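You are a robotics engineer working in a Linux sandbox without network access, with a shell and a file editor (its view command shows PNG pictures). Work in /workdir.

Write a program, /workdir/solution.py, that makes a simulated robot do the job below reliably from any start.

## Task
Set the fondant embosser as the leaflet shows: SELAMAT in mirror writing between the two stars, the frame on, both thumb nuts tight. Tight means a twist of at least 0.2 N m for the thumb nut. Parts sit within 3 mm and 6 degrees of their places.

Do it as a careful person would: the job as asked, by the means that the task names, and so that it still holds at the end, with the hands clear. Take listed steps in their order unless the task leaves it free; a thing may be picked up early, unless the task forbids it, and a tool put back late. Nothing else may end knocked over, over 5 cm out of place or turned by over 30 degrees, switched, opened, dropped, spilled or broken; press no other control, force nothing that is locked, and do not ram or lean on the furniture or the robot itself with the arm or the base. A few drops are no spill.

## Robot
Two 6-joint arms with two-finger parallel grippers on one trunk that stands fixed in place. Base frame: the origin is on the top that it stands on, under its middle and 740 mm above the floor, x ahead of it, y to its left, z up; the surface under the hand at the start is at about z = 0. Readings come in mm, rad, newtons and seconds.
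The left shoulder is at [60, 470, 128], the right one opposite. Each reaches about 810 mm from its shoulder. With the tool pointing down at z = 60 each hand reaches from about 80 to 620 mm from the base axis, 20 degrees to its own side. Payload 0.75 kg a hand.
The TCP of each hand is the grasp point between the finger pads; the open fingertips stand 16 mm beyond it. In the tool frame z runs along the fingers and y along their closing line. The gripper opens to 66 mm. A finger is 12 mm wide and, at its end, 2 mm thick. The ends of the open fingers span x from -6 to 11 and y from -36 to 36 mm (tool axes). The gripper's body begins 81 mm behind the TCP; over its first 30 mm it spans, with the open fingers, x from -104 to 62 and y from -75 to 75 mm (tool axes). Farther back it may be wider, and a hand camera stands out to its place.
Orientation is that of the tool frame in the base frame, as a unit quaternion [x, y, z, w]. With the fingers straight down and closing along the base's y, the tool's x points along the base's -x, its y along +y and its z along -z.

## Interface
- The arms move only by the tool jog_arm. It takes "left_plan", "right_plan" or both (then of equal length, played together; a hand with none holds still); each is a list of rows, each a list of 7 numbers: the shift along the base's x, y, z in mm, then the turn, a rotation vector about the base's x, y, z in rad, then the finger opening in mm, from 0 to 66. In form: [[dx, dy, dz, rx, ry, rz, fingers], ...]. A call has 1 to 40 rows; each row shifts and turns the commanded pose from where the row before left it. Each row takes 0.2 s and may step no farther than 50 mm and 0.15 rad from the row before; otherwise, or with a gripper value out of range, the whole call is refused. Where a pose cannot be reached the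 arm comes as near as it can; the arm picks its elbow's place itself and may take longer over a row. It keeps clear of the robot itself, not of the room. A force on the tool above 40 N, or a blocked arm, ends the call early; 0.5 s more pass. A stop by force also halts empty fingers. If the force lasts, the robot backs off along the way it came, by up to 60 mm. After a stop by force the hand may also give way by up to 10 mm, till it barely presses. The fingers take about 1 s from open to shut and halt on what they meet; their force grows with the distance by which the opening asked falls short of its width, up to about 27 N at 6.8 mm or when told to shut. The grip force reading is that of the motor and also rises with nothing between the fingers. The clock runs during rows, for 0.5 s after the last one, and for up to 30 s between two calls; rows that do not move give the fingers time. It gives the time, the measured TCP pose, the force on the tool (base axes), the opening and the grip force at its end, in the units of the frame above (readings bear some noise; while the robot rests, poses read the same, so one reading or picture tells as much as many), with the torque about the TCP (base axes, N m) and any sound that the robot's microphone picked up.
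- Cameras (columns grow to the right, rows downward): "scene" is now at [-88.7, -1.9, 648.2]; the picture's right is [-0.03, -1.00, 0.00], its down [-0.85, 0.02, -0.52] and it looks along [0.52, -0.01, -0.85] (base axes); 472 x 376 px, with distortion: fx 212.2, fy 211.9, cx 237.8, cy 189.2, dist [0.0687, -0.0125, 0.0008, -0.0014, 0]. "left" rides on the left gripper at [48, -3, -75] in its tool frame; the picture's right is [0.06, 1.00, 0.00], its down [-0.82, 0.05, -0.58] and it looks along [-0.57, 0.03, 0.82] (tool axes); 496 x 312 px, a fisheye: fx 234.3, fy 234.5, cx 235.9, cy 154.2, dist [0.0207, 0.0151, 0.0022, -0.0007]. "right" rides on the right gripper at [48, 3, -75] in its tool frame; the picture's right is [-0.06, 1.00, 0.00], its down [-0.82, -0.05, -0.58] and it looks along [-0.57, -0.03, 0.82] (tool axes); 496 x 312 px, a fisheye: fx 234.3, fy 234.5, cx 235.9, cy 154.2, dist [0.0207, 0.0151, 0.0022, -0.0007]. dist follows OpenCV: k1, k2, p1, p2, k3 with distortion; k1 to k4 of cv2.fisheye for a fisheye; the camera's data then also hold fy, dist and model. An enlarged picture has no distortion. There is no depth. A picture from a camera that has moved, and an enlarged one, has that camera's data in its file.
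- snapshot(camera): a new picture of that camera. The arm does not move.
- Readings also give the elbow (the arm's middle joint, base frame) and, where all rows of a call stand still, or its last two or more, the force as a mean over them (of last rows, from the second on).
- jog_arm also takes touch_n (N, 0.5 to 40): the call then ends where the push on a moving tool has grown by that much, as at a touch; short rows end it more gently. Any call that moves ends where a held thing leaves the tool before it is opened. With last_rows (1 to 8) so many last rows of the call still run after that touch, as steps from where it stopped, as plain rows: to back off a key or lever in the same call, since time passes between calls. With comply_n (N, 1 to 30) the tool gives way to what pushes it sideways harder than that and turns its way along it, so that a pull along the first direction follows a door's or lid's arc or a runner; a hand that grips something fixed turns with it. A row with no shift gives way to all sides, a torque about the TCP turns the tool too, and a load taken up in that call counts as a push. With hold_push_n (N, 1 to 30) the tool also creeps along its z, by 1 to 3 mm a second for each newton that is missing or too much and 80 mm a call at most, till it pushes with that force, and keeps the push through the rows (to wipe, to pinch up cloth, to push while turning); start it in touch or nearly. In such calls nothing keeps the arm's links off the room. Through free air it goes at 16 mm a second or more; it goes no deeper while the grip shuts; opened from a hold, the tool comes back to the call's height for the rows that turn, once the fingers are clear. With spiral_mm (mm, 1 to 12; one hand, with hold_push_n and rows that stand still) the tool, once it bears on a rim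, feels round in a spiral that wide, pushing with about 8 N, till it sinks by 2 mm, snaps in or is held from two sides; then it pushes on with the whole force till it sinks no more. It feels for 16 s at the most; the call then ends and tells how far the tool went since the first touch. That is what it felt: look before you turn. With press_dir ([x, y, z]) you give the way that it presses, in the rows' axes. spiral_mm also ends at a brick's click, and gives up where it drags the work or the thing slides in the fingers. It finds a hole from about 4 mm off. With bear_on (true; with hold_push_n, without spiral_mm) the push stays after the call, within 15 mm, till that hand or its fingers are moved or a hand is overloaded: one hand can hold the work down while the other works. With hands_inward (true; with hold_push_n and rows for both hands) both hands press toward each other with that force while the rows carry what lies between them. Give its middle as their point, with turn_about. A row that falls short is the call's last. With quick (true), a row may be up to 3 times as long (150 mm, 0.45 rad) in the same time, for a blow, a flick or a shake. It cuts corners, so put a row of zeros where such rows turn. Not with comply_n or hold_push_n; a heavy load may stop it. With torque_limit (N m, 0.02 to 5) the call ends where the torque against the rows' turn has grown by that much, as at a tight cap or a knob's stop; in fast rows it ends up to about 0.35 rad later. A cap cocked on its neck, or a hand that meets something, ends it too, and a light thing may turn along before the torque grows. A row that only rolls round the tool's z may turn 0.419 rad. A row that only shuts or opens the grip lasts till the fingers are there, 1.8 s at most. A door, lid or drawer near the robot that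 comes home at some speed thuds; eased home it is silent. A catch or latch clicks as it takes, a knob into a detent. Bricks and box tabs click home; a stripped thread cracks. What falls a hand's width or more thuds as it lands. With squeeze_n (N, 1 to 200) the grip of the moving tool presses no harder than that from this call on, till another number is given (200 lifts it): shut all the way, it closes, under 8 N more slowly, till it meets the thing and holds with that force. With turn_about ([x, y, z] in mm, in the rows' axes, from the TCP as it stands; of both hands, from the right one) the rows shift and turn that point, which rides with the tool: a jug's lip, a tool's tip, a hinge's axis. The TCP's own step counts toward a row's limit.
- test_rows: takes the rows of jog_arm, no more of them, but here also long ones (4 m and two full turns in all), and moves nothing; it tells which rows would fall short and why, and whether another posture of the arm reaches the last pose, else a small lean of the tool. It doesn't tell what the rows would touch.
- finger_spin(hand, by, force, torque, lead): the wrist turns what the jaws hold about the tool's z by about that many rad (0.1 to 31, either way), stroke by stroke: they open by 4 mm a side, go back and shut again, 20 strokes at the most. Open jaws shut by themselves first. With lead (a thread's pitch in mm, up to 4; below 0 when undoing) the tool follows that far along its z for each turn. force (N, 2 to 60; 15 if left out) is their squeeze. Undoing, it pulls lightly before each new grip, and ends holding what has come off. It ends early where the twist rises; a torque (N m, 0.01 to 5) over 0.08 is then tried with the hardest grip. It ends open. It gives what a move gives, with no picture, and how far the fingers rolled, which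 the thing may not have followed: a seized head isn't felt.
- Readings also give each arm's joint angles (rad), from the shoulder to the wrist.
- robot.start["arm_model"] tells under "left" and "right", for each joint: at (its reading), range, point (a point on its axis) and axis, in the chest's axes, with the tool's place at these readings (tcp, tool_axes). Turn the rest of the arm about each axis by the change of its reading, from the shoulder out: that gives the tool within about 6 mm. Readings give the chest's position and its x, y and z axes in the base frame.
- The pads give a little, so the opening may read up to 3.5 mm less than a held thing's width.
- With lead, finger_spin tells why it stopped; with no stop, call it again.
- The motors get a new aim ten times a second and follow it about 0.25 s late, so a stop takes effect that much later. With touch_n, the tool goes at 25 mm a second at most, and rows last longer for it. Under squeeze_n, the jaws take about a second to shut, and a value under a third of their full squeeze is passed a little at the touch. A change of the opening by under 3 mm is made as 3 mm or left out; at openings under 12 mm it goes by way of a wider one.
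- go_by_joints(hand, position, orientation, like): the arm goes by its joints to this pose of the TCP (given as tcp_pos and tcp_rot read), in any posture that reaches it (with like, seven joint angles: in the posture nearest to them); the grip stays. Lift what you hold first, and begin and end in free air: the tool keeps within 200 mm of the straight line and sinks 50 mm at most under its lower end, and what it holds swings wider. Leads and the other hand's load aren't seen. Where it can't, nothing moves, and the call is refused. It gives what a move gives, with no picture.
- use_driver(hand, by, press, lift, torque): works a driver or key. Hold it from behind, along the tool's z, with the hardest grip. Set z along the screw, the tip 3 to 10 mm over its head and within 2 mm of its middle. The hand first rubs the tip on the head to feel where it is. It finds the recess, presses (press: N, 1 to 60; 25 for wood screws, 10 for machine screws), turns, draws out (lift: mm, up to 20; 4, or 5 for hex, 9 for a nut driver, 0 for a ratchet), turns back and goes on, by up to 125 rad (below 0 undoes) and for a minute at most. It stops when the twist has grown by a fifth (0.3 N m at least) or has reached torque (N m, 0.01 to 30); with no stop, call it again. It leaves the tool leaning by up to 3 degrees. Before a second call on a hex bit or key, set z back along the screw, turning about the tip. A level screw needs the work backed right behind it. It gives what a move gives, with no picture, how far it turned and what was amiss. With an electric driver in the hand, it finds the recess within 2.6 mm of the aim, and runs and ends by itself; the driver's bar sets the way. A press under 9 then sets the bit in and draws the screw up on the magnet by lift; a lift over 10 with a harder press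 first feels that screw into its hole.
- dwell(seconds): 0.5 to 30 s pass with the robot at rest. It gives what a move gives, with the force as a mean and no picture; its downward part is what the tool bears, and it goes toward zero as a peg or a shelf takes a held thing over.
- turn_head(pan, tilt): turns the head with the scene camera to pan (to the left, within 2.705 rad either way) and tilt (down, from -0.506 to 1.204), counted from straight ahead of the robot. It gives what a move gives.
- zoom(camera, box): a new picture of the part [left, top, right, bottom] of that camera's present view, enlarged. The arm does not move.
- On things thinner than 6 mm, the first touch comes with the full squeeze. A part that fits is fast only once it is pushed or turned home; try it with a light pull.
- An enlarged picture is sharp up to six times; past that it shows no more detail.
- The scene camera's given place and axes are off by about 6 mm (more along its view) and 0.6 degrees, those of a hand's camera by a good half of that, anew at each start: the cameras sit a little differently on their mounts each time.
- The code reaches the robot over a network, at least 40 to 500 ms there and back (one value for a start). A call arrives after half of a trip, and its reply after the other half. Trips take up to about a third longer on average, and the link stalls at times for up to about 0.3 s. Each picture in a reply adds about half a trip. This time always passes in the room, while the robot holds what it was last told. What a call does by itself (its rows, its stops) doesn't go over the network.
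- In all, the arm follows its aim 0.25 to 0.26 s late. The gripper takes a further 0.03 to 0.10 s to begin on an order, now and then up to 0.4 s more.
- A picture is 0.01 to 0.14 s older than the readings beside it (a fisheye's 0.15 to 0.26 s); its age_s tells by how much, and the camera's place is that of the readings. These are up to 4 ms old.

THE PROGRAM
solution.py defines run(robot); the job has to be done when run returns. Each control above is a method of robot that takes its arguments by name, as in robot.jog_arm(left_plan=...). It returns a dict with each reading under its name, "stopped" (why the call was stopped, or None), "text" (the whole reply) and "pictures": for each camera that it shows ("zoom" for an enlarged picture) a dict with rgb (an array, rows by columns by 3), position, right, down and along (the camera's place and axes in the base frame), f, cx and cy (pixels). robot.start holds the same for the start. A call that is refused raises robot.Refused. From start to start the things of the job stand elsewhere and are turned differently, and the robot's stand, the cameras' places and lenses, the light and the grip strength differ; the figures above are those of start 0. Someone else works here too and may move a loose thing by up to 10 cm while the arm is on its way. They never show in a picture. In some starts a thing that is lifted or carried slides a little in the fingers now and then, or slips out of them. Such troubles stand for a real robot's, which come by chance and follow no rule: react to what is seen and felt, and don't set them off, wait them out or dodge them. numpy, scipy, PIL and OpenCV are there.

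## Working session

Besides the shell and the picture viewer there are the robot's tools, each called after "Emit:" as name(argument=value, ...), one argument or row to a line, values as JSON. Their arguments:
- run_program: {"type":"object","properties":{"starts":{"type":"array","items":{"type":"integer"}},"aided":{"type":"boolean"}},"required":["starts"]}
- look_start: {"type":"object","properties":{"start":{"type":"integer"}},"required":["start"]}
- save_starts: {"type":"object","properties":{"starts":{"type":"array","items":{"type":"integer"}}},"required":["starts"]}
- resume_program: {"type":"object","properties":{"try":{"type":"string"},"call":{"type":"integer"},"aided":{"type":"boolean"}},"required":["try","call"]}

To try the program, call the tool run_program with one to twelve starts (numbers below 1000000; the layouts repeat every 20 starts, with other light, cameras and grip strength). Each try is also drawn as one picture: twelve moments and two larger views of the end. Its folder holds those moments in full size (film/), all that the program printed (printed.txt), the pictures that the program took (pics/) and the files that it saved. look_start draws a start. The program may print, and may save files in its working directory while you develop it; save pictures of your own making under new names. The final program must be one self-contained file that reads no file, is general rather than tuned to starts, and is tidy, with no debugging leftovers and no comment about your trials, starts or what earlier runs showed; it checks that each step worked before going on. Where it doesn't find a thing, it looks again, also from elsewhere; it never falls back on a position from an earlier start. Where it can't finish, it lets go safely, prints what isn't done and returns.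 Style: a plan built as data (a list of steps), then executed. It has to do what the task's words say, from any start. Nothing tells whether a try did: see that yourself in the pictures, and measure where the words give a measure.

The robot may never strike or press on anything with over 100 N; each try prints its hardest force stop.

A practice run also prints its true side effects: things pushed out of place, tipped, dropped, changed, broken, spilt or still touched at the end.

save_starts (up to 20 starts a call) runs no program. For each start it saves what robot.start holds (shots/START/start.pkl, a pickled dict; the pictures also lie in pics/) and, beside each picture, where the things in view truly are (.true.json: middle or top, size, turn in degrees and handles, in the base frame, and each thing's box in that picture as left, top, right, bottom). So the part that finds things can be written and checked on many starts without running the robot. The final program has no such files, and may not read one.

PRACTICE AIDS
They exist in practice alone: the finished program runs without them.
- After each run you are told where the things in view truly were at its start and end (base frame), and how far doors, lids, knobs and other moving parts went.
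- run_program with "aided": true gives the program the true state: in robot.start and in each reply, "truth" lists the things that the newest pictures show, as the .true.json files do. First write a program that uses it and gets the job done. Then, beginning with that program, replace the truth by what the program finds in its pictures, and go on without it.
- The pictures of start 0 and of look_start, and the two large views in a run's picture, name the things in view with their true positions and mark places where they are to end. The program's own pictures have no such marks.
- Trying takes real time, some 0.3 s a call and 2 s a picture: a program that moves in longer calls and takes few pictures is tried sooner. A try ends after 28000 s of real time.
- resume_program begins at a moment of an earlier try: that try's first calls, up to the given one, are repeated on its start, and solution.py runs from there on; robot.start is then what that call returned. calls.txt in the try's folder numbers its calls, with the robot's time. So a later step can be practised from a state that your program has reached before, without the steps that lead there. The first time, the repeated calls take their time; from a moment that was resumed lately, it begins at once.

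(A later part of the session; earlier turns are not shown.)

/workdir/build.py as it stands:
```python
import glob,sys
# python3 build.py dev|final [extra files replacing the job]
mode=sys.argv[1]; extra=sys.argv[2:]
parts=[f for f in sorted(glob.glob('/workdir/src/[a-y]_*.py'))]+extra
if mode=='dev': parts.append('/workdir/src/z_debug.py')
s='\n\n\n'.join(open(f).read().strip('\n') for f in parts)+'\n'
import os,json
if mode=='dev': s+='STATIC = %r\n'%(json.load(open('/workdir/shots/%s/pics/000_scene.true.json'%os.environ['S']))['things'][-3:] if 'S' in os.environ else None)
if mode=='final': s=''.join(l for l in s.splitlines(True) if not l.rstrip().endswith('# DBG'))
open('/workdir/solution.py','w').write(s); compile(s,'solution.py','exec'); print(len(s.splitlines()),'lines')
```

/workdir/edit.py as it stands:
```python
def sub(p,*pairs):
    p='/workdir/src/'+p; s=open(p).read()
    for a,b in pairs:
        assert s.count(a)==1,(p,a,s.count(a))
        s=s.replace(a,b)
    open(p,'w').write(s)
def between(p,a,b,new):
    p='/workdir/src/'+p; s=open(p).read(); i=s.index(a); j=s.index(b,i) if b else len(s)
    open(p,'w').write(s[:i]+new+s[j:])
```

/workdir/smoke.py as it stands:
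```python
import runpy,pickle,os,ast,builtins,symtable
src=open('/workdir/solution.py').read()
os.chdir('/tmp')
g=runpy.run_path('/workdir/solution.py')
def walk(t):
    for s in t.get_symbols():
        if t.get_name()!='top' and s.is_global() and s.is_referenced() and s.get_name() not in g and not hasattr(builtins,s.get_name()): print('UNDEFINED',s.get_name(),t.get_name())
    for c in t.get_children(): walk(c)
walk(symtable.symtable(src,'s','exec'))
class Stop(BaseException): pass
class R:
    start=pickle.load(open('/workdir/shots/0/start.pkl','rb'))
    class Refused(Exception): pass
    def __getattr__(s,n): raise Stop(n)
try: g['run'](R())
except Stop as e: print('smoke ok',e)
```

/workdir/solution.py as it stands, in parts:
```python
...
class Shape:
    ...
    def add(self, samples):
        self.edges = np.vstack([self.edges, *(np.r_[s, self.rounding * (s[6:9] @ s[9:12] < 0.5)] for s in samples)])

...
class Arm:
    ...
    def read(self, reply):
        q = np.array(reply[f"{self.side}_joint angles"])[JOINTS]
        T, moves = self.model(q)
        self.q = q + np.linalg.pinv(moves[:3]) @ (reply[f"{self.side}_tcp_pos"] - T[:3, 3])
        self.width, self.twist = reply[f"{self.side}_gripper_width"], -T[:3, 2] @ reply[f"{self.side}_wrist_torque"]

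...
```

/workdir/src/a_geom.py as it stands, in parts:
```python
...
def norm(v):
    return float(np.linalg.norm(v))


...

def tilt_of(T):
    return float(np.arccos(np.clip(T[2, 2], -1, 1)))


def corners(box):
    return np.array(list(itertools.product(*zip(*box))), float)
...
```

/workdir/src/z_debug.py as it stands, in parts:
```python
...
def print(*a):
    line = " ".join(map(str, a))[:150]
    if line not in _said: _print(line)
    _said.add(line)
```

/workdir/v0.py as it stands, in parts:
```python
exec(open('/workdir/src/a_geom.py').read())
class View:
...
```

```bash
cd /workdir && cat > tmp/r3.py <<'E'
import pickle,sys,glob,numpy as np
for d in sorted(glob.glob('/workdir/runs/%s_*'%sys.argv[1])):
    R=pickle.load(open(d+'/rec.pkl','rb'))
    out={'left':[], 'right':[]}; prev=0
    for r in R:
        if r[0]=='call' and r[2]=='jog_arm':
            side='left' if 'left_plan' in r[3] else 'right'
            plan=np.array(r[3][side+'_plan']); rep=r[4]
            if len(plan)==6 and np.abs(plan[:,:3]).max()==0 and abs(plan[:,5].sum())>.03:
                if r[1]!=prev+1: out[side].append('|')
                out[side].append('%d'%round(100*rep[side+'_wrist_torque'][2])); prev=r[1]; f=rep[side+'_finger_force']
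    print(d[-8:],f,'L',' '.join(out['left']),'  R',' '.join(out['right']))
E
python3 tmp/r3.py 045; python3 tmp/r3.py 044
```

```text
start117 33.1 L | 15 18 22 20 26 29 35 38   R | 23 20 15 12 19 | 17 15 10 16 22 16 32 25 33 40
start124 26.2 L | 13 6 11 8 13 16 21 19 21 28 27 33 30 25 | 23 30 26 27 22 30 | 23 26 33 29 15 15 12 | 18 20 19 11 12 7 9 18 26 27 33 31 27 25   R | 5 2 8 15 19 21 28 32 25 35 29 27 21 23 | 34 32 30 25 23
start125 32.8 L | 12 3 6 9 17 20 17 22 27 29 35 35   R | 12 8 9 22 25 27 32 32 31 33 35
start126 33.3 L | 9 7 3 10 9 11 18 14 20 23 26 34 33 34 | 27 30 37 30 30 26   R | 5 6 15 26 27 27 33 36 31 36 40
start127 32.7 L | 4 11 21 22 26 33 39   R | 14 10 0 8 14 18 20 20 19 24 28 25 31 32 | 13 21 21 33 33 36 36
start128 33.0 L | 11 7 4 11 11 21 22 21 28 24 32 34 34 33 | 27 34 38   R | 6 6 12 20 19 23 30 27 29 28 42 36
start129 32.9 L | 7 -1 5 18 24 25 19 29 29 30 34 35 32 29 | 39 36   R | 14 11 9 12 15 25 25 30 37 34
start130 33.1 L | 4 7 12 19 25 25 30 35 17 29 28 | 28 37 29 29 27 26 | 34 28 20 26 20   R | 6 0 7 16 24 24 26 25 27 31 30 29 35 34 | 19 25 30 37 35
start131 32.8 L | 12 19 24 30 28 36 41   R | 24 21 18 28 24 29 21 27 20 | 27 28 33 24 24 18 | 30 23 21 23 19 | 21 21 20 20 12 15 23 25 37 43
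start136 27.2 L | 9 6 8 9 17 22 19 26 24 26 28 27 20 24 | 23 30 24 24 23 23 | 25 25 20 17 19 | 23 21 23 19 16 | 27 20 15 16 14 | 16 13 14 12 6 16 19 21 27 35 32 25 23 19   R | 8 6 6 9 19 19 24 26 36 36
start137 33.3 L | 13 8 1 8 14 22 23 29 35 35   R | 8 9 4 16 21 24 18 33 31 31 36 38
start142 29.8 L | 10 12 15 24 25 34 36 36   R | 21 24 35 34 34 32 42
start112 33.0 L | 9 3 7 13 19 21 26 22 26 33 32 31 34 30 | 26 35 37   R | 10 9 10 13 16 21 24 22 26 35 34 36 37
start113 32.9 L | 7 8 13 17 20 21 23 24 35 35 38   R | 16 11 13 7 16 22 20 22 28 32 28 31 39 40
start114 29.7 L | 11 6 8 14 17 19 24 28 27 32 36 33 32 28 | 36 32 31 26 24   R | 13 8 6 19 20 19 25 29 26 29 33 35 33 30 | 24 29 35 28 28 26
start115 24.7 L | -2 7 12 6 16 15 20 25 25 26 25 23 24 | 24 21 24 21 11 | 27 25 20 25 21 | 18 16 17 20 13 16 8 10 7 6 15 23 26 25 | 15 17 32 27 24 24 22   R | 11 2 10 17 19 24 23 26 28 29 30 24 22 21 | 32 31 27 28 22 | 31 27 27 19 20 | 25 19 18 17 11
start116 32.9 L | 16 20 26 28 32 33 34 38   R | 18 23 26 30 32 40
start117 32.9 L | 20 16 25 28 33 37   R | 23 24 24 30 31 36 41
start118 32.6 L | 14 20 26 26 27 29 35 35   R | 16 7 4 10 16 18 17 20 28 26 34 30 29 30 | 17 25 32 39
start119 28.4 L | 8 9 12 18 12 22 23 27 28 34 35 31 28 23 | 33 27 24 25 22   R | 2 2 16 14 18 23 25 24 25 33 30 34 29 28 | 27 30 31 29 25 20 | 28 25 27 19 19
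start120 33.5 L | 10 12 22 22 29 22 30 28 19 18 24 | 29 27 24 21 18 | 29 27 18 14 14 | 21 18 10 9 16 17 33 33 39   R | 21 26 26 24 30 34 37
start121 33.3 L | 12 13 10 10 15 24 24 24 31 31 34 35 42   R | 8 6 13 5 8 4 5 16 17 19 22 27 27 34 | 11 23 24 30 30 34 39
start122 29.1 L | 1 8 7 17 12 12 15 20 23 23 24 29 32 27 | 23 31 27 27 28 24 | 36 29 28 23 19   R | 11 6 5 14 22 17 17 21 22 26 20 25 21 | 3 11 26 26 27 29 32 36 33 35 30 32
start123 25.7 L | 4 1 8 11 13 9 12 16 25 26 27 29 30 23 | 28 27 28 26 28 | 27 29 25 26 22 | 28 28 27 26 29 21 16 19 | 20 19 18 14 8 14 9 14 26 25 29 32 28 24   R | 9 12 9 14 21 19 19 25 27 34 31 29 35 33 | 15 19 29 34 29 31 26
```

```bash
cd /workdir && cat > tmp/r4.py <<'E'
import pickle,sys,glob,numpy as np
for d in sys.argv[1:]:
    R=pickle.load(open('/workdir/runs/'+d+'/rec.pkl','rb'))
    out={'left':[], 'right':[]}; prev=0
    for r in R:
        if r[0]=='call' and r[2]=='jog_arm':
            side='left' if 'left_plan' in r[3] else 'right'
            plan=np.array(r[3][side+'_plan']); rep=r[4]
            if len(plan)==6 and np.abs(plan[:,:3]).max()==0 and abs(plan[:,5].sum())>.03:
                if r[1]!=prev+1: out[side].append('|')
                n=[t for t in rep.get('truth',[]) if 'nut' in t['name'] and np.linalg.norm(np.subtract(t['centre'],rep[side+'_tcp_pos']))<50]
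                out[side].append('%d@%s'%(round(100*rep[side+'_wrist_torque'][2]), int(n[0]['yaw']) if n else '?')); prev=r[1]; f=rep[side+'_finger_force']
    print(d[-8:],f,'\nL',' '.join(out['left']),'\nR',' '.join(out['right']))
E
python3 tmp/r4.py 045_start136 045_start124 045_start130 045_start131
```

```text
start136 27.2 
L | 9@172 6@172 8@172 9@171 17@171 22@170 19@168 26@167 24@165 26@164 28@163 27@163 20@162 24@162 | 23@162 30@161 24@161 24@161 23@160 23@160 | 25@160 25@160 20@159 17@159 19@159 | 23@159 21@159 23@159 19@159 16@158 | 27@158 20@158 15@158 16@158 14@158 | 16@158 13@158 14@158 12@158 6@158 16@158 19@158 21@157 27@157 35@157 32@156 25@156 23@156 19@156 
R | 8@23 6@23 6@23 9@22 19@22 19@21 24@19 26@18 36@17 36@15
start124 26.2 
L | 13@157 6@157 11@157 8@157 13@156 16@155 21@153 19@151 21@150 28@148 27@147 33@146 30@146 25@145 | 23@145 30@144 26@144 27@144 22@144 30@143 | 23@143 26@143 33@143 29@143 15@142 15@142 12@142 | 18@142 20@142 19@142 11@142 12@142 7@142 9@142 18@142 26@142 27@141 33@141 31@141 27@141 25@140 
R | 5@-113 2@-113 8@-113 15@-113 19@-114 21@-115 28@-117 32@-118 25@-120 35@-121 29@-122 27@-122 21@-122 23@-122 | 34@-123 32@-123 30@-123 25@-123 23@-124
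start130 33.1 
L | 4@-177 7@-177 12@-178 19@-178 25@-180 25@179 30@178 35@176 17@175 29@175 28@175 | 28@174 37@173 29@173 29@173 27@172 26@172 | 34@172 28@171 20@171 26@171 20@171 
R | 6@114 0@114 7@114 16@114 24@114 24@112 26@110 25@108 27@106 31@105 30@103 29@101 35@99 34@98 | 19@98 25@98 30@98 37@97 35@97
start131 32.8 
L | 12@180 19@180 24@179 30@178 28@177 36@176 41@174 
R | 24@-92 21@-94 18@-96 28@-98 24@-100 29@-102 21@-103 27@-103 20@-103 | 27@-104 28@-105 33@-105 24@-106 24@-106 18@-106 | 30@-106 23@-107 21@-107 23@-107 19@-107 | 21@-107 21@-108 20@-108 20@-108 12@-108 15@-108 23@-108 25@-108 37@-109 43@-110
```

```bash
cd /workdir && cp -r src src_bak_045 && python3 build.py final && python3 smoke.py && awk 'length>120{print FNR": "length}' solution.py; python3 - <<'E'
import ast,re,collections
s=open('/workdir/solution.py').read(); t=ast.parse(s)
defs=set(); uses=collections.Counter()
for n in ast.walk(t):
    if isinstance(n,(ast.FunctionDef,ast.ClassDef)): defs.add(n.name)
    elif isinstance(n,ast.Name): (defs.add(n.id) if isinstance(n.ctx,ast.Store) else uses.update([n.id]))
    elif isinstance(n,ast.Attribute): (defs.add(n.attr) if isinstance(n.ctx,ast.Store) else uses.update([n.attr]))
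    elif isinstance(n,ast.arg): defs.add(n.arg)
    elif isinstance(n,ast.alias): defs.add(n.asname or n.name)
print('unused',sorted(d for d in defs if not uses[d]))
for f in ast.walk(t):
    if isinstance(f,ast.FunctionDef):
        st={n.id for n in ast.walk(f) if isinstance(n,ast.Name) and isinstance(n.ctx,ast.Store)}|{a.arg for a in f.args.args}
        ld={n.id for n in ast.walk(f) if isinstance(n,ast.Name) and isinstance(n.ctx,ast.Load)}
        if st-ld-{'_','self'}: print(f.name,st-ld-{'_','self'})
E
grep -n -i "truth\|open(\|pickle\|DBG\|trial\|start [0-9]\|print(" solution.py; grep -n "^ *#" solution.py | cut -c1-150
```

```text
1838 lines
smoke ok jog_arm
unused ['_', 'calibrate', 'free_hands', 'run', 'tighten', 'tilt_of']
1507:            print(f"{name}: {trouble}")
1838:    print(f"Not done: {'; '.join(undone)}" if undone else "The embosser is set.")
17:# ---------------------------------------------------------------- geometry
112:# ---------------------------------------------------------------- what the parts look like
343:# ---------------------------------------------------------------- finding a shape's pose in a picture
432:    # by colour
495:    # by edges
594:# ---------------------------------------------------------------- an arm with soft joints and untrue readings
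635:    # kinematics
689:    # learning the fault
715:    # looking
735:    # moving
902:# ---------------------------------------------------------------- what stands where
913:# A seat's pose is in the bed's axes. Above it lie the rim on which a part lands if it misses, the height from which
914:# it is lined up, and the height at which it may be let go. The slack is how well it has to be lined up.
1074:# ---------------------------------------------------------------- how to hold a part, and by which way to bring it
1226:# ---------------------------------------------------------------- finding the parts
1233:# The ways in which a part may lie: upright, on its side, upside down, or leaning on something.
1234:# Each has an oddness, and its tilts and spins in degrees.
1307:    # the large things
1382:    # the small things
1453:# ---------------------------------------------------------------- the job
1513:    # the steps of the plan
1589:    # looking with a hand
1686:    # moving
1799:    # turning a nut
```

```bash
cd /workdir && python3 - <<'E'
from edit import *
t='''def tilt_of(T):
    return float(np.arccos(np.clip(T[2, 2], -1, 1)))


'''
sub('a_geom.py',(t,''))
open('src/z_debug.py','a').write('\n'+t.rstrip()+'\n')
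E
grep -n "tilt_of" dev.py | head -2; python3 build.py final && python3 smoke.py && grep -c tilt_of solution.py; md5sum solution.py; cp solution.py solution_final_046.py.txt
```

```text
1834 lines
smoke ok jog_arm
0
ad74c14d3451e9c28ed736d7ee27937b  solution.py
```

Emit:
run_program(
  starts=[2000,2001,2002,2003,2004,2005,2006,2007,2008,2009,2010,2011],
  aided=false,
)

```text
start 2000: the program ran to its end; ended at 1409 s after 683 calls; force stops 0; side effects: none; picture: runs/046_start2000/film.png
truly, at the start (base frame, mm): star tile middle [230.0, 268.0, 26.0], turned 48.0 degrees; letter t tile middle [239.0, -301.0, 26.0], turned 96.0 degrees; letter a tile middle [428.0, 157.0, 26.0], turned -172.0 degrees; letter m tile middle [352.0, -236.0, 26.0], turned -39.0 degrees; letter a tile middle [191.0, 4.0, 26.0], turned 34.0 degrees; letter l tile middle [188.0, -104.0, 26.0], turned 164.0 degrees; letter e tile middle [389.0, 216.0, 26.0], turned -17.0 degrees; letter s tile middle [366.0, 272.0, 26.0], turned 110.0 degrees; star tile middle [368.0, -285.0, 26.0], turned -92.0 degrees; clamp frame middle [425.0, -35.0, 28.0], turned -90.0 degrees; thumb nut middle [425.0, -245.0, 24.0], turned 180.0 degrees; thumb nut middle [425.0, -310.0, 24.0], turned 180.0 degrees; embosser bed middle [305.0, -35.0, 34.0], turned -90.0 degrees; embosser work board middle [325.0, -35.0, 12.0], turned -90.0 degrees; fondant embosser leaflet middle [642.0, -19.0, 133.0], turned -89.0 degrees
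truly, at the end (base frame, mm): star tile middle [302.0, 64.0, 38.0], turned 91.0 degrees; letter t tile middle [302.0, 38.0, 38.0], turned -89.0 degrees; letter a tile middle [303.0, -34.0, 38.0], turned -89.0 degrees; letter m tile middle [303.0, -10.0, 38.0], turned -90.0 degrees; letter a tile middle [303.0, 15.0, 38.0], turned -89.0 degrees; letter l tile middle [303.0, -59.0, 38.0], turned -89.0 degrees; letter e tile middle [304.0, -83.0, 38.0], turned -89.0 degrees; letter s tile middle [304.0, -108.0, 38.0], turned 91.0 degrees; star tile middle [304.0, -133.0, 38.0], turned -89.0 degrees; clamp frame middle [303.0, -35.0, 35.0], turned -89.0 degrees; thumb nut middle [301.0, 103.0, 49.0], turned 159.0 degrees; thumb nut middle [305.0, -173.0, 49.0], turned 122.0 degrees
The embosser is set.

start 2001: the program ran to its end; ended at 1313 s after 727 calls; force stops 0; side effects: none; picture: runs/046_start2001/film.png
truly, at the start (base frame, mm): star tile middle [178.0, 211.0, 26.0], turned -96.0 degrees; letter t tile middle [176.0, -262.0, 26.0], turned -118.0 degrees; letter a tile middle [334.0, 158.0, 26.0], turned -106.0 degrees; letter m tile middle [304.0, -245.0, 26.0], turned -121.0 degrees; letter a tile middle [233.0, 325.0, 26.0], turned -60.0 degrees; letter l tile middle [228.0, -113.0, 26.0], turned 15.0 degrees; letter e tile middle [372.0, 317.0, 26.0], turned 139.0 degrees; letter s tile middle [422.0, 186.0, 26.0], turned -11.0 degrees; star tile middle [329.0, -350.0, 26.0], turned 13.0 degrees; clamp frame middle [425.0, -35.0, 28.0], turned -90.0 degrees; thumb nut middle [425.0, -245.0, 24.0], turned 180.0 degrees; thumb nut middle [425.0, -310.0, 24.0], turned 180.0 degrees; embosser bed middle [305.0, -35.0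, 34.0], turned -90.0 degrees; embosser work board middle [325.0, -35.0, 12.0], turned -90.0 degrees; fondant embosser leaflet middle [615.0, 90.0, 133.0], turned -91.0 degrees
truly, at the end (base frame, mm): star tile middle [305.0, 63.0, 38.0], turned -90.0 degrees; letter t tile middle [305.0, 38.0, 38.0], turned -90.0 degrees; letter a tile middle [305.0, 14.0, 38.0], turned -90.0 degrees; letter m tile middle [305.0, -10.0, 38.0], turned -90.0 degrees; letter a tile middle [304.0, -34.0, 38.0], turned -90.0 degrees; letter l tile middle [305.0, -59.0, 38.0], turned -89.0 degrees; letter e tile middle [305.0, -84.0, 38.0], turned -90.0 degrees; letter s tile middle [305.0, -108.0, 38.0], turned -90.0 degrees; star tile middle [304.0, -133.0, 38.0], turned 90.0 degrees; clamp frame middle [305.0, -34.0, 35.0], turned -90.0 degrees; thumb nut middle [304.0, 103.0, 49.0], turned 25.0 degrees; thumb nut middle [305.0, -173.0, 49.0], turned -17.0 degrees
The embosser is set.

start 2002: the program ran to its end; ended at 1239 s after 645 calls; force stops 0; side effects: none; picture: runs/046_start2002/film.png
truly, at the start (base frame, mm): star tile middle [207.0, 235.0, 26.0], turned -110.0 degrees; letter t tile middle [203.0, -130.0, 26.0], turned -67.0 degrees; letter a tile middle [345.0, 225.0, 26.0], turned -87.0 degrees; letter m tile middle [345.0, -195.0, 26.0], turned -93.0 degrees; letter a tile middle [177.0, 8.0, 26.0], turned -79.0 degrees; letter l tile middle [213.0, -279.0, 26.0], turned 128.0 degrees; letter e tile middle [401.0, 367.0, 26.0], turned 108.0 degrees; letter s tile middle [281.0, 374.0, 26.0], turned -116.0 degrees; star tile middle [449.0, -349.0, 26.0], turned 142.0 degrees; clamp frame middle [425.0, 15.0, 28.0], turned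 -90.0 degrees; thumb nut middle [425.0, -195.0, 24.0], turned 180.0 degrees; thumb nut middle [428.0, -240.0, 24.0], turned 3.0 degrees; embosser bed middle [305.0, 15.0, 34.0], turned -90.0 degrees; embosser work board middle [325.0, 15.0, 12.0], turned -90.0 degrees; fondant embosser leaflet middle [605.0, 60.0, 133.0], turned -87.0 degrees
truly, at the end (base frame, mm): star tile middle [304.0, 113.0, 38.0], turned -90.0 degrees; letter t tile middle [304.0, 88.0, 38.0], turned -90.0 degrees; letter a tile middle [304.0, 15.0, 38.0], turned -90.0 degrees; letter m tile middle [304.0, 40.0, 38.0], turned -90.0 degrees; letter a tile middle [304.0, 64.0, 38.0], turned -90.0 degrees; letter l tile middle [304.0, -10.0, 38.0], turned -90.0 degrees; letter e tile middle [304.0, -34.0, 38.0], turned -90.0 degrees; letter s tile middle [304.0, -58.0, 38.0], turned -89.0 degrees; star tile middle [305.0, -83.0, 38.0], turned 90.0 degrees; clamp frame middle [304.0, 16.0, 35.0], turned -90.0 degrees; thumb nut middle [304.0, 153.0, 49.0], turned 162.0 degrees; thumb nut middle [304.0, -123.0, 49.0], turned 144.0 degrees
The embosser is set.

start 2003: the program ran to its end; ended at 1402 s after 739 calls; force stops 0; side effects: none; picture: runs/046_start2003/film.png
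truly, at the start (base frame, mm): star tile middle [230.0, 279.0, 26.0], turned -94.0 degrees; letter t tile middle [162.0, -291.0, 20.0], turned -117.0 degrees; letter a tile middle [372.0, -38.0, 26.0], turned 179.0 degrees; letter m tile middle [312.0, -243.0, 26.0], turned 110.0 degrees; letter a tile middle [182.0, 22.0, 26.0], turned -135.0 degrees; letter l tile middle [273.0, -362.0, 26.0], turned -111.0 degrees; letter e tile middle [347.0, 187.0, 26.0], turned -77.0 degrees; letter s tile middle [501.0, 231.0, 10.0], turned -5.0 degrees; star tile middle [353.0, -339.0, 26.0], turned -31.0 degrees; clamp frame middle [425.0, -35.0, 28.0], turned -90.0 degrees; thumb nut middle [435.0, -223.0, 24.0], turned -10.0 degrees; thumb nut middle [425.0, -310.0, 24.0], turned 180.0 degrees; embosser bed middle [305.0, -35.0, 34.0], turned -90.0 degrees; embosser work board middle [325.0, -35.0, 12.0], turned -90.0 degrees; fondant embosser leaflet middle [626.0, -64.0, 133.0], turned -80.0 degrees
truly, at the end (base frame, mm): star tile middle [305.0, 63.0, 38.0], turned -90.0 degrees; letter t tile middle [305.0, 38.0, 38.0], turned -90.0 degrees; letter a tile middle [305.0, 13.0, 38.0], turned -90.0 degrees; letter m tile middle [305.0, -11.0, 38.0], turned -90.0 degrees; letter a tile middle [305.0, -35.0, 38.0], turned -90.0 degrees; letter l tile middle [305.0, -60.0, 38.0], turned -90.0 degrees; letter e tile middle [305.0, -85.0, 38.0], turned -90.0 degrees; letter s tile middle [304.0, -109.0, 38.0], turned -90.0 degrees; star tile middle [305.0, -134.0, 38.0], turned -90.0 degrees; clamp frame middle [305.0, -36.0, 35.0], turned -90.0 degrees; thumb nut middle [305.0, 103.0, 49.0], turned -38.0 degrees; thumb nut middle [305.0, -173.0, 49.0], turned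 -154.0 degrees
The embosser is set.

start 2004: the program ran to its end; ended at 1305 s after 670 calls; force stops 0; side effects: none; picture: runs/046_start2004/film.png
truly, at the start (base frame, mm): star tile middle [228.0, 318.0, 26.0], turned 54.0 degrees; letter t tile middle [204.0, -140.0, 26.0], turned -124.0 degrees; letter a tile middle [387.0, 159.0, 26.0], turned 45.0 degrees; letter m tile middle [369.0, -236.0, 26.0], turned 73.0 degrees; letter a tile middle [197.0, 139.0, 26.0], turned -63.0 degrees; letter l tile middle [218.0, 37.0, 26.0], turned 28.0 degrees; letter e tile middle [308.0, 200.0, 26.0], turned 114.0 degrees; letter s tile middle [416.0, 272.0, 26.0], turned 164.0 degrees; star tile middle [403.0, -394.0, 26.0], turned 30.0 degrees; clamp frame middle [425.0, -35.0, 28.0], turned -90.0 degrees; thumb nut middle [420.0, -237.0, 24.0], turned 162.0 degrees; thumb nut middle [425.0, -310.0, 24.0], turned 180.0 degrees; embosser bed middle [305.0, -35.0, 34.0], turned -90.0 degrees; embosser work board middle [325.0, -35.0, 12.0], turned -90.0 degrees; fondant embosser leaflet middle [620.0, -87.0, 133.0], turned -89.0 degrees
truly, at the end (base frame, mm): star tile middle [304.0, 63.0, 38.0], turned 90.0 degrees; letter t tile middle [304.0, 39.0, 38.0], turned -91.0 degrees; letter a tile middle [303.0, -35.0, 38.0], turned -91.0 degrees; letter m tile middle [303.0, -11.0, 38.0], turned -91.0 degrees; letter a tile middle [304.0, 14.0, 38.0], turned -90.0 degrees; letter l tile middle [304.0, -60.0, 38.0], turned -91.0 degrees; letter e tile middle [303.0, -84.0, 38.0], turned -91.0 degrees; letter s tile middle [302.0, -109.0, 38.0], turned 90.0 degrees; star tile middle [302.0, -133.0, 38.0], turned 90.0 degrees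; clamp frame middle [303.0, -35.0, 35.0], turned -90.0 degrees; thumb nut middle [304.0, 103.0, 49.0], turned 143.0 degrees; thumb nut middle [302.0, -173.0, 49.0], turned 131.0 degrees; embosser bed middle [303.0, -35.0, 34.0], turned -90.0 degrees
The embosser is set.

start 2005: the program ran to its end; ended at 1566 s after 750 calls; force stops 0; side effects: none; picture: runs/046_start2005/film.png
truly, at the start (base frame, mm): star tile middle [242.0, 301.0, 26.0], turned 173.0 degrees; letter t tile middle [186.0, -279.0, 26.0], turned -146.0 degrees; letter a tile middle [371.0, 36.0, 26.0], turned -173.0 degrees; letter m tile middle [315.0, -249.0, 26.0], turned 8.0 degrees; letter a tile middle [158.0, 130.0, 19.0], turned 77.0 degrees; letter l tile middle [212.0, -383.0, 26.0], turned 150.0 degrees; letter e tile middle [289.0, 265.0, 26.0], turned 93.0 degrees; letter s tile middle [322.0, 217.0, 26.0], turned 56.0 degrees; star tile middle [288.0, -390.0, 26.0], turned -28.0 degrees; clamp frame middle [425.0, -35.0, 28.0], turned -90.0 degrees; thumb nut middle [425.0, -245.0, 24.0], turned 180.0 degrees; thumb nut middle [425.0, -310.0, 24.0], turned 180.0 degrees; embosser bed middle [305.0, -35.0, 34.0], turned -90.0 degrees; embosser work board middle [325.0, -35.0, 12.0], turned -90.0 degrees; fondant embosser leaflet middle [612.0, -69.0, 133.0], turned -95.0 degrees
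truly, at the end (base frame, mm): star tile middle [304.0, 64.0, 38.0], turned 90.0 degrees; letter t tile middle [305.0, 39.0, 38.0], turned -90.0 degrees; letter a tile middle [304.0, 15.0, 38.0], turned -90.0 degrees; letter m tile middle [305.0, -10.0, 38.0], turned -90.0 degrees; letter a tile middle [305.0, -35.0, 38.0], turned -90.0 degrees; letter l tile middle [305.0, -59.0, 38.0], turned -90.0 degrees; letter e tile middle [305.0, -84.0, 38.0], turned -90.0 degrees; letter s tile middle [305.0, -108.0, 38.0], turned 90.0 degrees; star tile middle [305.0, -133.0, 38.0], turned -90.0 degrees; clamp frame middle [305.0, -34.0, 35.0], turned -90.0 degrees; thumb nut middle [305.0, 103.0, 49.0], turned -96.0 degrees; thumb nut middle [305.0, -173.0, 49.0], turned 146.0 degrees; embosser bed middle [305.0, -35.0, 34.0], turned -90.0 degrees
The embosser is set.

start 2006: the program ran to its end; ended at 1640 s after 805 calls; force stops 0; side effects: none; picture: runs/046_start2006/film.png
truly, at the start (base frame, mm): star tile middle [230.0, 154.0, 26.0], turned 67.0 degrees; letter t tile middle [143.0, -322.0, 10.0], turned -145.0 degrees; letter a tile middle [372.0, 154.0, 26.0], turned 105.0 degrees; letter m tile middle [368.0, -247.0, 26.0], turned -173.0 degrees; letter a tile middle [145.0, 161.0, 10.0], turned 52.0 degrees; letter l tile middle [228.0, -359.0, 26.0], turned -70.0 degrees; letter e tile middle [460.0, 203.0, 26.0], turned -29.0 degrees; letter s tile middle [333.0, 302.0, 26.0], turned -75.0 degrees; star tile middle [316.0, -333.0, 26.0], turned -138.0 degrees; clamp frame middle [425.0, -35.0, 28.0], turned -90.0 degrees; thumb nut middle [425.0, -245.0, 24.0], turned 180.0 degrees; thumb nut middle [425.0, -310.0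, 24.0], turned 180.0 degrees; embosser bed middle [305.0, -35.0, 34.0], turned -90.0 degrees; embosser work board middle [325.0, -35.0, 12.0], turned -90.0 degrees; fondant embosser leaflet middle [628.0, -102.0, 133.0], turned -86.0 degrees
truly, at the end (base frame, mm): star tile middle [305.0, 63.0, 38.0], turned 90.0 degrees; letter t tile middle [304.0, 39.0, 38.0], turned -90.0 degrees; letter a tile middle [305.0, 14.0, 38.0], turned -90.0 degrees; letter m tile middle [305.0, -10.0, 38.0], turned -90.0 degrees; letter a tile middle [304.0, -35.0, 38.0], turned -89.0 degrees; letter l tile middle [305.0, -59.0, 38.0], turned -90.0 degrees; letter e tile middle [304.0, -84.0, 38.0], turned -90.0 degrees; letter s tile middle [304.0, -109.0, 38.0], turned -90.0 degrees; star tile middle [304.0, -134.0, 38.0], turned -90.0 degrees; clamp frame middle [304.0, -36.0, 35.0], turned -90.0 degrees; thumb nut middle [305.0, 103.0, 49.0], turned 148.0 degrees; thumb nut middle [304.0, -173.0, 49.0], turned -4.0 degrees; embosser bed middle [305.0, -35.0, 34.0], turned -90.0 degrees
seat the * in pocket 1: the part is not where it was
The embosser is set.

start 2007: the program ran to its end; ended at 1750 s after 773 calls; force stops 0; side effects: none; picture: runs/046_start2007/film.png
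truly, at the start (base frame, mm): star tile middle [145.0, 148.0, 10.0], turned 156.0 degrees; letter t tile middle [157.0, -271.0, 19.0], turned 81.0 degrees; letter a tile middle [388.0, 153.0, 26.0], turned -28.0 degrees; letter m tile middle [316.0, -240.0, 26.0], turned 81.0 degrees; letter a tile middle [201.0, -61.0, 26.0], turned -125.0 degrees; letter l tile middle [141.0, 28.0, 10.0], turned -39.0 degrees; letter e tile middle [289.0, 271.0, 26.0], turned -170.0 degrees; letter s tile middle [451.0, 257.0, 26.0], turned 154.0 degrees; star tile middle [301.0, -340.0, 26.0], turned 90.0 degrees; clamp frame middle [425.0, -35.0, 28.0], turned -90.0 degrees; thumb nut middle [425.0, -245.0, 24.0], turned 180.0 degrees; thumb nut middle [431.0, -317.0, 24.0], turned 104.0 degrees; embosser bed middle [305.0, -35.0, 34.0], turned -90.0 degrees; embosser work board middle [325.0, -35.0, 12.0], turned -90.0 degrees; fondant embosser leaflet middle [596.0, 8.0, 133.0], turned -90.0 degrees
truly, at the end (base frame, mm): star tile middle [305.0, 63.0, 38.0], turned 90.0 degrees; letter t tile middle [304.0, 38.0, 38.0], turned -90.0 degrees; letter a tile middle [304.0, -34.0, 38.0], turned -90.0 degrees; letter m tile middle [304.0, -11.0, 38.0], turned -90.0 degrees; letter a tile middle [304.0, 14.0, 38.0], turned -90.0 degrees; letter l tile middle [303.0, -60.0, 38.0], turned -90.0 degrees; letter e tile middle [304.0, -84.0, 38.0], turned -90.0 degrees; letter s tile middle [303.0, -109.0, 38.0], turned 90.0 degrees; star tile middle [303.0, -133.0, 38.0], turned 90.0 degrees; clamp frame middle [304.0, -35.0, 35.0], turned -90.0 degrees; thumb nut middle [304.0, 103.0, 49.0], turned 159.0 degrees; thumb nut middle [303.0, -173.0, 49.0], turned 69.0 degrees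; embosser bed middle [304.0, -35.0, 34.0], turned -90.0 degrees
The embosser is set.

start 2008: the program ran to its end; ended at 1384 s after 720 calls; force stops 0; side effects: none; picture: runs/046_start2008/film.png
truly, at the start (base frame, mm): star tile middle [225.0, 286.0, 26.0], turned -124.0 degrees; letter t tile middle [161.0, -298.0, 19.0], turned 90.0 degrees; letter a tile middle [345.0, 175.0, 26.0], turned -87.0 degrees; letter m tile middle [372.0, -252.0, 26.0], turned 82.0 degrees; letter a tile middle [182.0, 141.0, 26.0], turned 179.0 degrees; letter l tile middle [236.0, -38.0, 26.0], turned -175.0 degrees; letter e tile middle [466.0, 226.0, 26.0], turned -91.0 degrees; letter s tile middle [324.0, 232.0, 26.0], turned -97.0 degrees; star tile middle [377.0, -402.0, 26.0], turned 15.0 degrees; clamp frame middle [425.0, -35.0, 28.0], turned -90.0 degrees; thumb nut middle [425.0, -245.0, 24.0], turned 180.0 degrees; thumb nut middle [425.0, -310.0, 24.0], turned 180.0 degrees; embosser bed middle [305.0, -35.0, 34.0], turned -90.0 degrees; embosser work board middle [325.0, -35.0, 12.0], turned -90.0 degrees; fondant embosser leaflet middle [622.0, -103.0, 133.0], turned -94.0 degrees
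truly, at the end (base frame, mm): star tile middle [304.0, 63.0, 38.0], turned -90.0 degrees; letter t tile middle [305.0, 38.0, 38.0], turned -90.0 degrees; letter a tile middle [304.0, 14.0, 38.0], turned -91.0 degrees; letter m tile middle [304.0, -11.0, 38.0], turned -90.0 degrees; letter a tile middle [305.0, -35.0, 38.0], turned -90.0 degrees; letter l tile middle [305.0, -60.0, 38.0], turned -90.0 degrees; letter e tile middle [305.0, -84.0, 38.0], turned -90.0 degrees; letter s tile middle [304.0, -109.0, 38.0], turned -90.0 degrees; star tile middle [305.0, -134.0, 38.0], turned 90.0 degrees; clamp frame middle [304.0, -36.0, 35.0], turned -90.0 degrees; thumb nut middle [304.0, 103.0, 49.0], turned -69.0 degrees; thumb nut middle [305.0, -173.0, 49.0], turned -4.0 degrees; embosser bed middle [305.0, -35.0, 34.0], turned -90.0 degrees
The embosser is set.

start 2009: the program ran to its end; ended at 1726 s after 849 calls; force stops 0; side effects: none; picture: runs/046_start2009/film.png
truly, at the start (base frame, mm): star tile middle [270.0, 320.0, 26.0], turned -146.0 degrees; letter t tile middle [203.0, -134.0, 26.0], turned -167.0 degrees; letter a tile middle [370.0, 51.0, 26.0], turned 174.0 degrees; letter m tile middle [347.0, -228.0, 26.0], turned -93.0 degrees; letter a tile middle [202.0, 21.0, 26.0], turned 119.0 degrees; letter l tile middle [217.0, -213.0, 26.0], turned 47.0 degrees; letter e tile middle [394.0, 317.0, 26.0], turned -97.0 degrees; letter s tile middle [452.0, 259.0, 26.0], turned -157.0 degrees; star tile middle [381.0, -373.0, 26.0], turned 168.0 degrees; clamp frame middle [425.0, -35.0, 28.0], turned -90.0 degrees; thumb nut middle [407.0, -252.0, 24.0], turned 123.0 degrees; thumb nut middle [423.0, -320.0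, 24.0], turned 59.0 degrees; embosser bed middle [305.0, -35.0, 34.0], turned -90.0 degrees; embosser work board middle [325.0, -35.0, 12.0], turned -90.0 degrees; fondant embosser leaflet middle [620.0, 1.0, 133.0], turned -94.0 degrees
truly, at the end (base frame, mm): star tile middle [303.0, 64.0, 38.0], turned -90.0 degrees; letter t tile middle [303.0, 38.0, 38.0], turned -90.0 degrees; letter a tile middle [304.0, 14.0, 38.0], turned -90.0 degrees; letter m tile middle [304.0, -11.0, 38.0], turned -89.0 degrees; letter a tile middle [304.0, -34.0, 38.0], turned -90.0 degrees; letter l tile middle [304.0, -59.0, 38.0], turned -90.0 degrees; letter e tile middle [304.0, -84.0, 38.0], turned -90.0 degrees; letter s tile middle [304.0, -108.0, 38.0], turned 90.0 degrees; star tile middle [304.0, -133.0, 38.0], turned -90.0 degrees; clamp frame middle [304.0, -34.0, 35.0], turned -90.0 degrees; thumb nut middle [304.0, 103.0, 49.0], turned 114.0 degrees; thumb nut middle [305.0, -173.0, 49.0], turned -139.0 degrees
seat the * in pocket 1: the part is not where it was
seat the frame: the fingers missed the part
The embosser is set.

start 2010: the program ran to its end; ended at 756 s after 525 calls; force stops 0; side effects: none; picture: runs/046_start2010/film.png
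truly, at the start (base frame, mm): star tile middle [214.0, 88.0, 26.0], turned 114.0 degrees; letter t tile middle [159.0, -325.0, 10.0], turned 17.0 degrees; letter a tile middle [376.0, 164.0, 26.0], turned -109.0 degrees; letter m tile middle [345.0, -245.0, 26.0], turned -93.0 degrees; letter a tile middle [185.0, 284.0, 26.0], turned -68.0 degrees; letter l tile middle [205.0, -177.0, 26.0], turned 158.0 degrees; letter e tile middle [416.0, 238.0, 26.0], turned 131.0 degrees; letter s tile middle [352.0, 205.0, 26.0], turned 104.0 degrees; star tile middle [327.0, -407.0, 26.0], turned -157.0 degrees; clamp frame middle [425.0, -35.0, 28.0], turned -90.0 degrees; thumb nut middle [425.0, -245.0, 24.0], turned 180.0 degrees; thumb nut middle [440.0, -296.0, 24.0], turned 134.0 degrees; embosser bed middle [305.0, -35.0, 34.0], turned -90.0 degrees; embosser work board middle [325.0, -35.0, 12.0], turned -90.0 degrees; fondant embosser leaflet middle [613.0, -152.0, 133.0], turned -83.0 degrees
truly, at the end (base frame, mm): star tile middle [305.0, 63.0, 38.0], turned 89.0 degrees; letter t tile middle [306.0, 38.0, 38.0], turned -90.0 degrees; letter a tile middle [305.0, 14.0, 38.0], turned -90.0 degrees; letter m tile middle [305.0, -11.0, 38.0], turned -90.0 degrees; letter a tile middle [305.0, -35.0, 38.0], turned -90.0 degrees; letter l tile middle [305.0, -60.0, 38.0], turned -90.0 degrees; letter e tile middle [305.0, -84.0, 38.0], turned -90.0 degrees; letter s tile middle [304.0, -109.0, 38.0], turned 90.0 degrees; star tile middle [305.0, -133.0, 38.0], turned -90.0 degrees; clamp frame middle [326.0, -36.0, 45.0], turned -90.0 degrees; thumb nut middle [425.0, -245.0, 24.0], turned 180.0 degrees; thumb nut middle [440.0, -296.0, 24.0], turned 134.0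 degrees; fondant embosser leaflet middle [613.0, -152.0, 133.0], turned -83.0 degrees; embosser bed middle [305.0, -35.0, 34.0], turned -90.0 degrees
seat the frame: the right arm stopped: stopped in row 9 (right hand): the held thing left the tool; the commanded pose is now the measured one
seat the frame: the part is not where it was
seat the frame: the part is not where it was
seat the frame: the part is not where it was
seat the frame: the part is not where it was
seat the frame: the part is not where it was
seat the frame: the part is not where it was
seat the frame: the part is not where it was
Not done: seat the frame; seat the left thumb nut; tighten the left thumb nut; seat the right thumb nut; tighten the right thumb nut; survey the finished embosser

start 2011: the program ran to its end; ended at 1296 s after 735 calls; force stops 0; side effects: none; picture: runs/046_start2011/film.png
truly, at the start (base frame, mm): star tile middle [248.0, 255.0, 26.0], turned -102.0 degrees; letter t tile middle [216.0, -19.0, 26.0], turned 52.0 degrees; letter a tile middle [396.0, 163.0, 26.0], turned -164.0 degrees; letter m tile middle [283.0, -228.0, 26.0], turned -50.0 degrees; letter a tile middle [235.0, 162.0, 26.0], turned 80.0 degrees; letter l tile middle [180.0, -110.0, 26.0], turned -31.0 degrees; letter e tile middle [468.0, 209.0, 26.0], turned -152.0 degrees; letter s tile middle [347.0, 270.0, 26.0], turned -34.0 degrees; star tile middle [430.0, -384.0, 26.0], turned -11.0 degrees; clamp frame middle [425.0, -35.0, 28.0], turned -90.0 degrees; thumb nut middle [433.0, -225.0, 24.0], turned -159.0 degrees; thumb nut middle [425.0, -310.0, 24.0], turned 180.0 degrees; embosser bed middle [305.0, -35.0, 34.0], turned -90.0 degrees; embosser work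 board middle [325.0, -35.0, 12.0], turned -90.0 degrees; fondant embosser leaflet middle [637.0, -105.0, 133.0], turned -85.0 degrees
truly, at the end (base frame, mm): star tile middle [304.0, 63.0, 38.0], turned -90.0 degrees; letter t tile middle [304.0, 39.0, 38.0], turned -90.0 degrees; letter a tile middle [305.0, -35.0, 38.0], turned -91.0 degrees; letter m tile middle [305.0, -11.0, 38.0], turned -90.0 degrees; letter a tile middle [305.0, 14.0, 38.0], turned -91.0 degrees; letter l tile middle [304.0, -59.0, 38.0], turned -90.0 degrees; letter e tile middle [304.0, -84.0, 38.0], turned -90.0 degrees; letter s tile middle [304.0, -109.0, 38.0], turned -90.0 degrees; star tile middle [304.0, -133.0, 38.0], turned 90.0 degrees; clamp frame middle [305.0, -35.0, 35.0], turned -90.0 degrees; thumb nut middle [305.0, 103.0, 49.0], turned 175.0 degrees; thumb nut middle [305.0, -173.0, 49.0], turned -141.0 degrees; embosser bed middle [305.0, -35.0, 34.0], turned -90.0 degrees
seat the frame: the right arm stopped: stopped in row 3 (right hand): the held thing left the tool; the commanded pose is now the measured one
The embosser is set.
```

```bash
cd /workdir; ls runs/046_start2010 runs/046_start2010/pics | tail -30 | tr '\n' ' '; grep -n "held thing" runs/046_start2010/calls.txt | cut -c1-200; sed -n '355,400p' runs/046_start2010/calls.txt | cut -c1-110
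```

```text
550_zoom.json 550_zoom.png 551_zoom.json 551_zoom.png 552_zoom.json 552_zoom.png 553_zoom.json 553_zoom.png 554_zoom.json 554_zoom.png 555_zoom.json 555_zoom.png 556_zoom.json 556_zoom.png 557_zoom.json 557_zoom.png 558_zoom.json 558_zoom.png 559_zoom.json 559_zoom.png 560_zoom.json 560_zoom.png 561_zoom.json 561_zoom.png 562_zoom.json 562_zoom.png 563_zoom.json 563_zoom.png 564_zoom.json 564_zoom.png 355 635.7 s zoom
356 635.9 s zoom
357 636.0 s zoom
358 636.2 s zoom
359 636.3 s zoom
360 636.5 s zoom
361 636.6 s zoom
362 636.7 s zoom
363 636.9 s zoom
364 637.0 s zoom
365 637.1 s zoom
366 637.3 s zoom
367 637.4 s zoom
368 637.5 s zoom
369 637.7 s zoom
370 637.8 s zoom
371 638.0 s zoom
372 646.7 s jog_arm
373 646.8 s zoom
374 652.4 s jog_arm
375 652.5 s snapshot
376 652.6 s zoom
377 652.7 s zoom
378 652.9 s zoom
379 653.0 s zoom
380 653.2 s zoom
381 653.3 s zoom
382 653.4 s zoom
383 653.6 s zoom
384 653.7 s zoom
385 653.9 s zoom
386 654.0 s zoom
387 654.1 s zoom
388 654.3 s zoom
389 654.4 s zoom
390 654.5 s zoom
391 654.7 s zoom
392 654.9 s zoom
393 655.0 s zoom
394 663.8 s jog_arm
395 663.9 s zoom
396 669.5 s jog_arm
397 669.5 s snapshot
398 669.7 s zoom
399 669.8 s zoom
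400 669.9 s zoom
```

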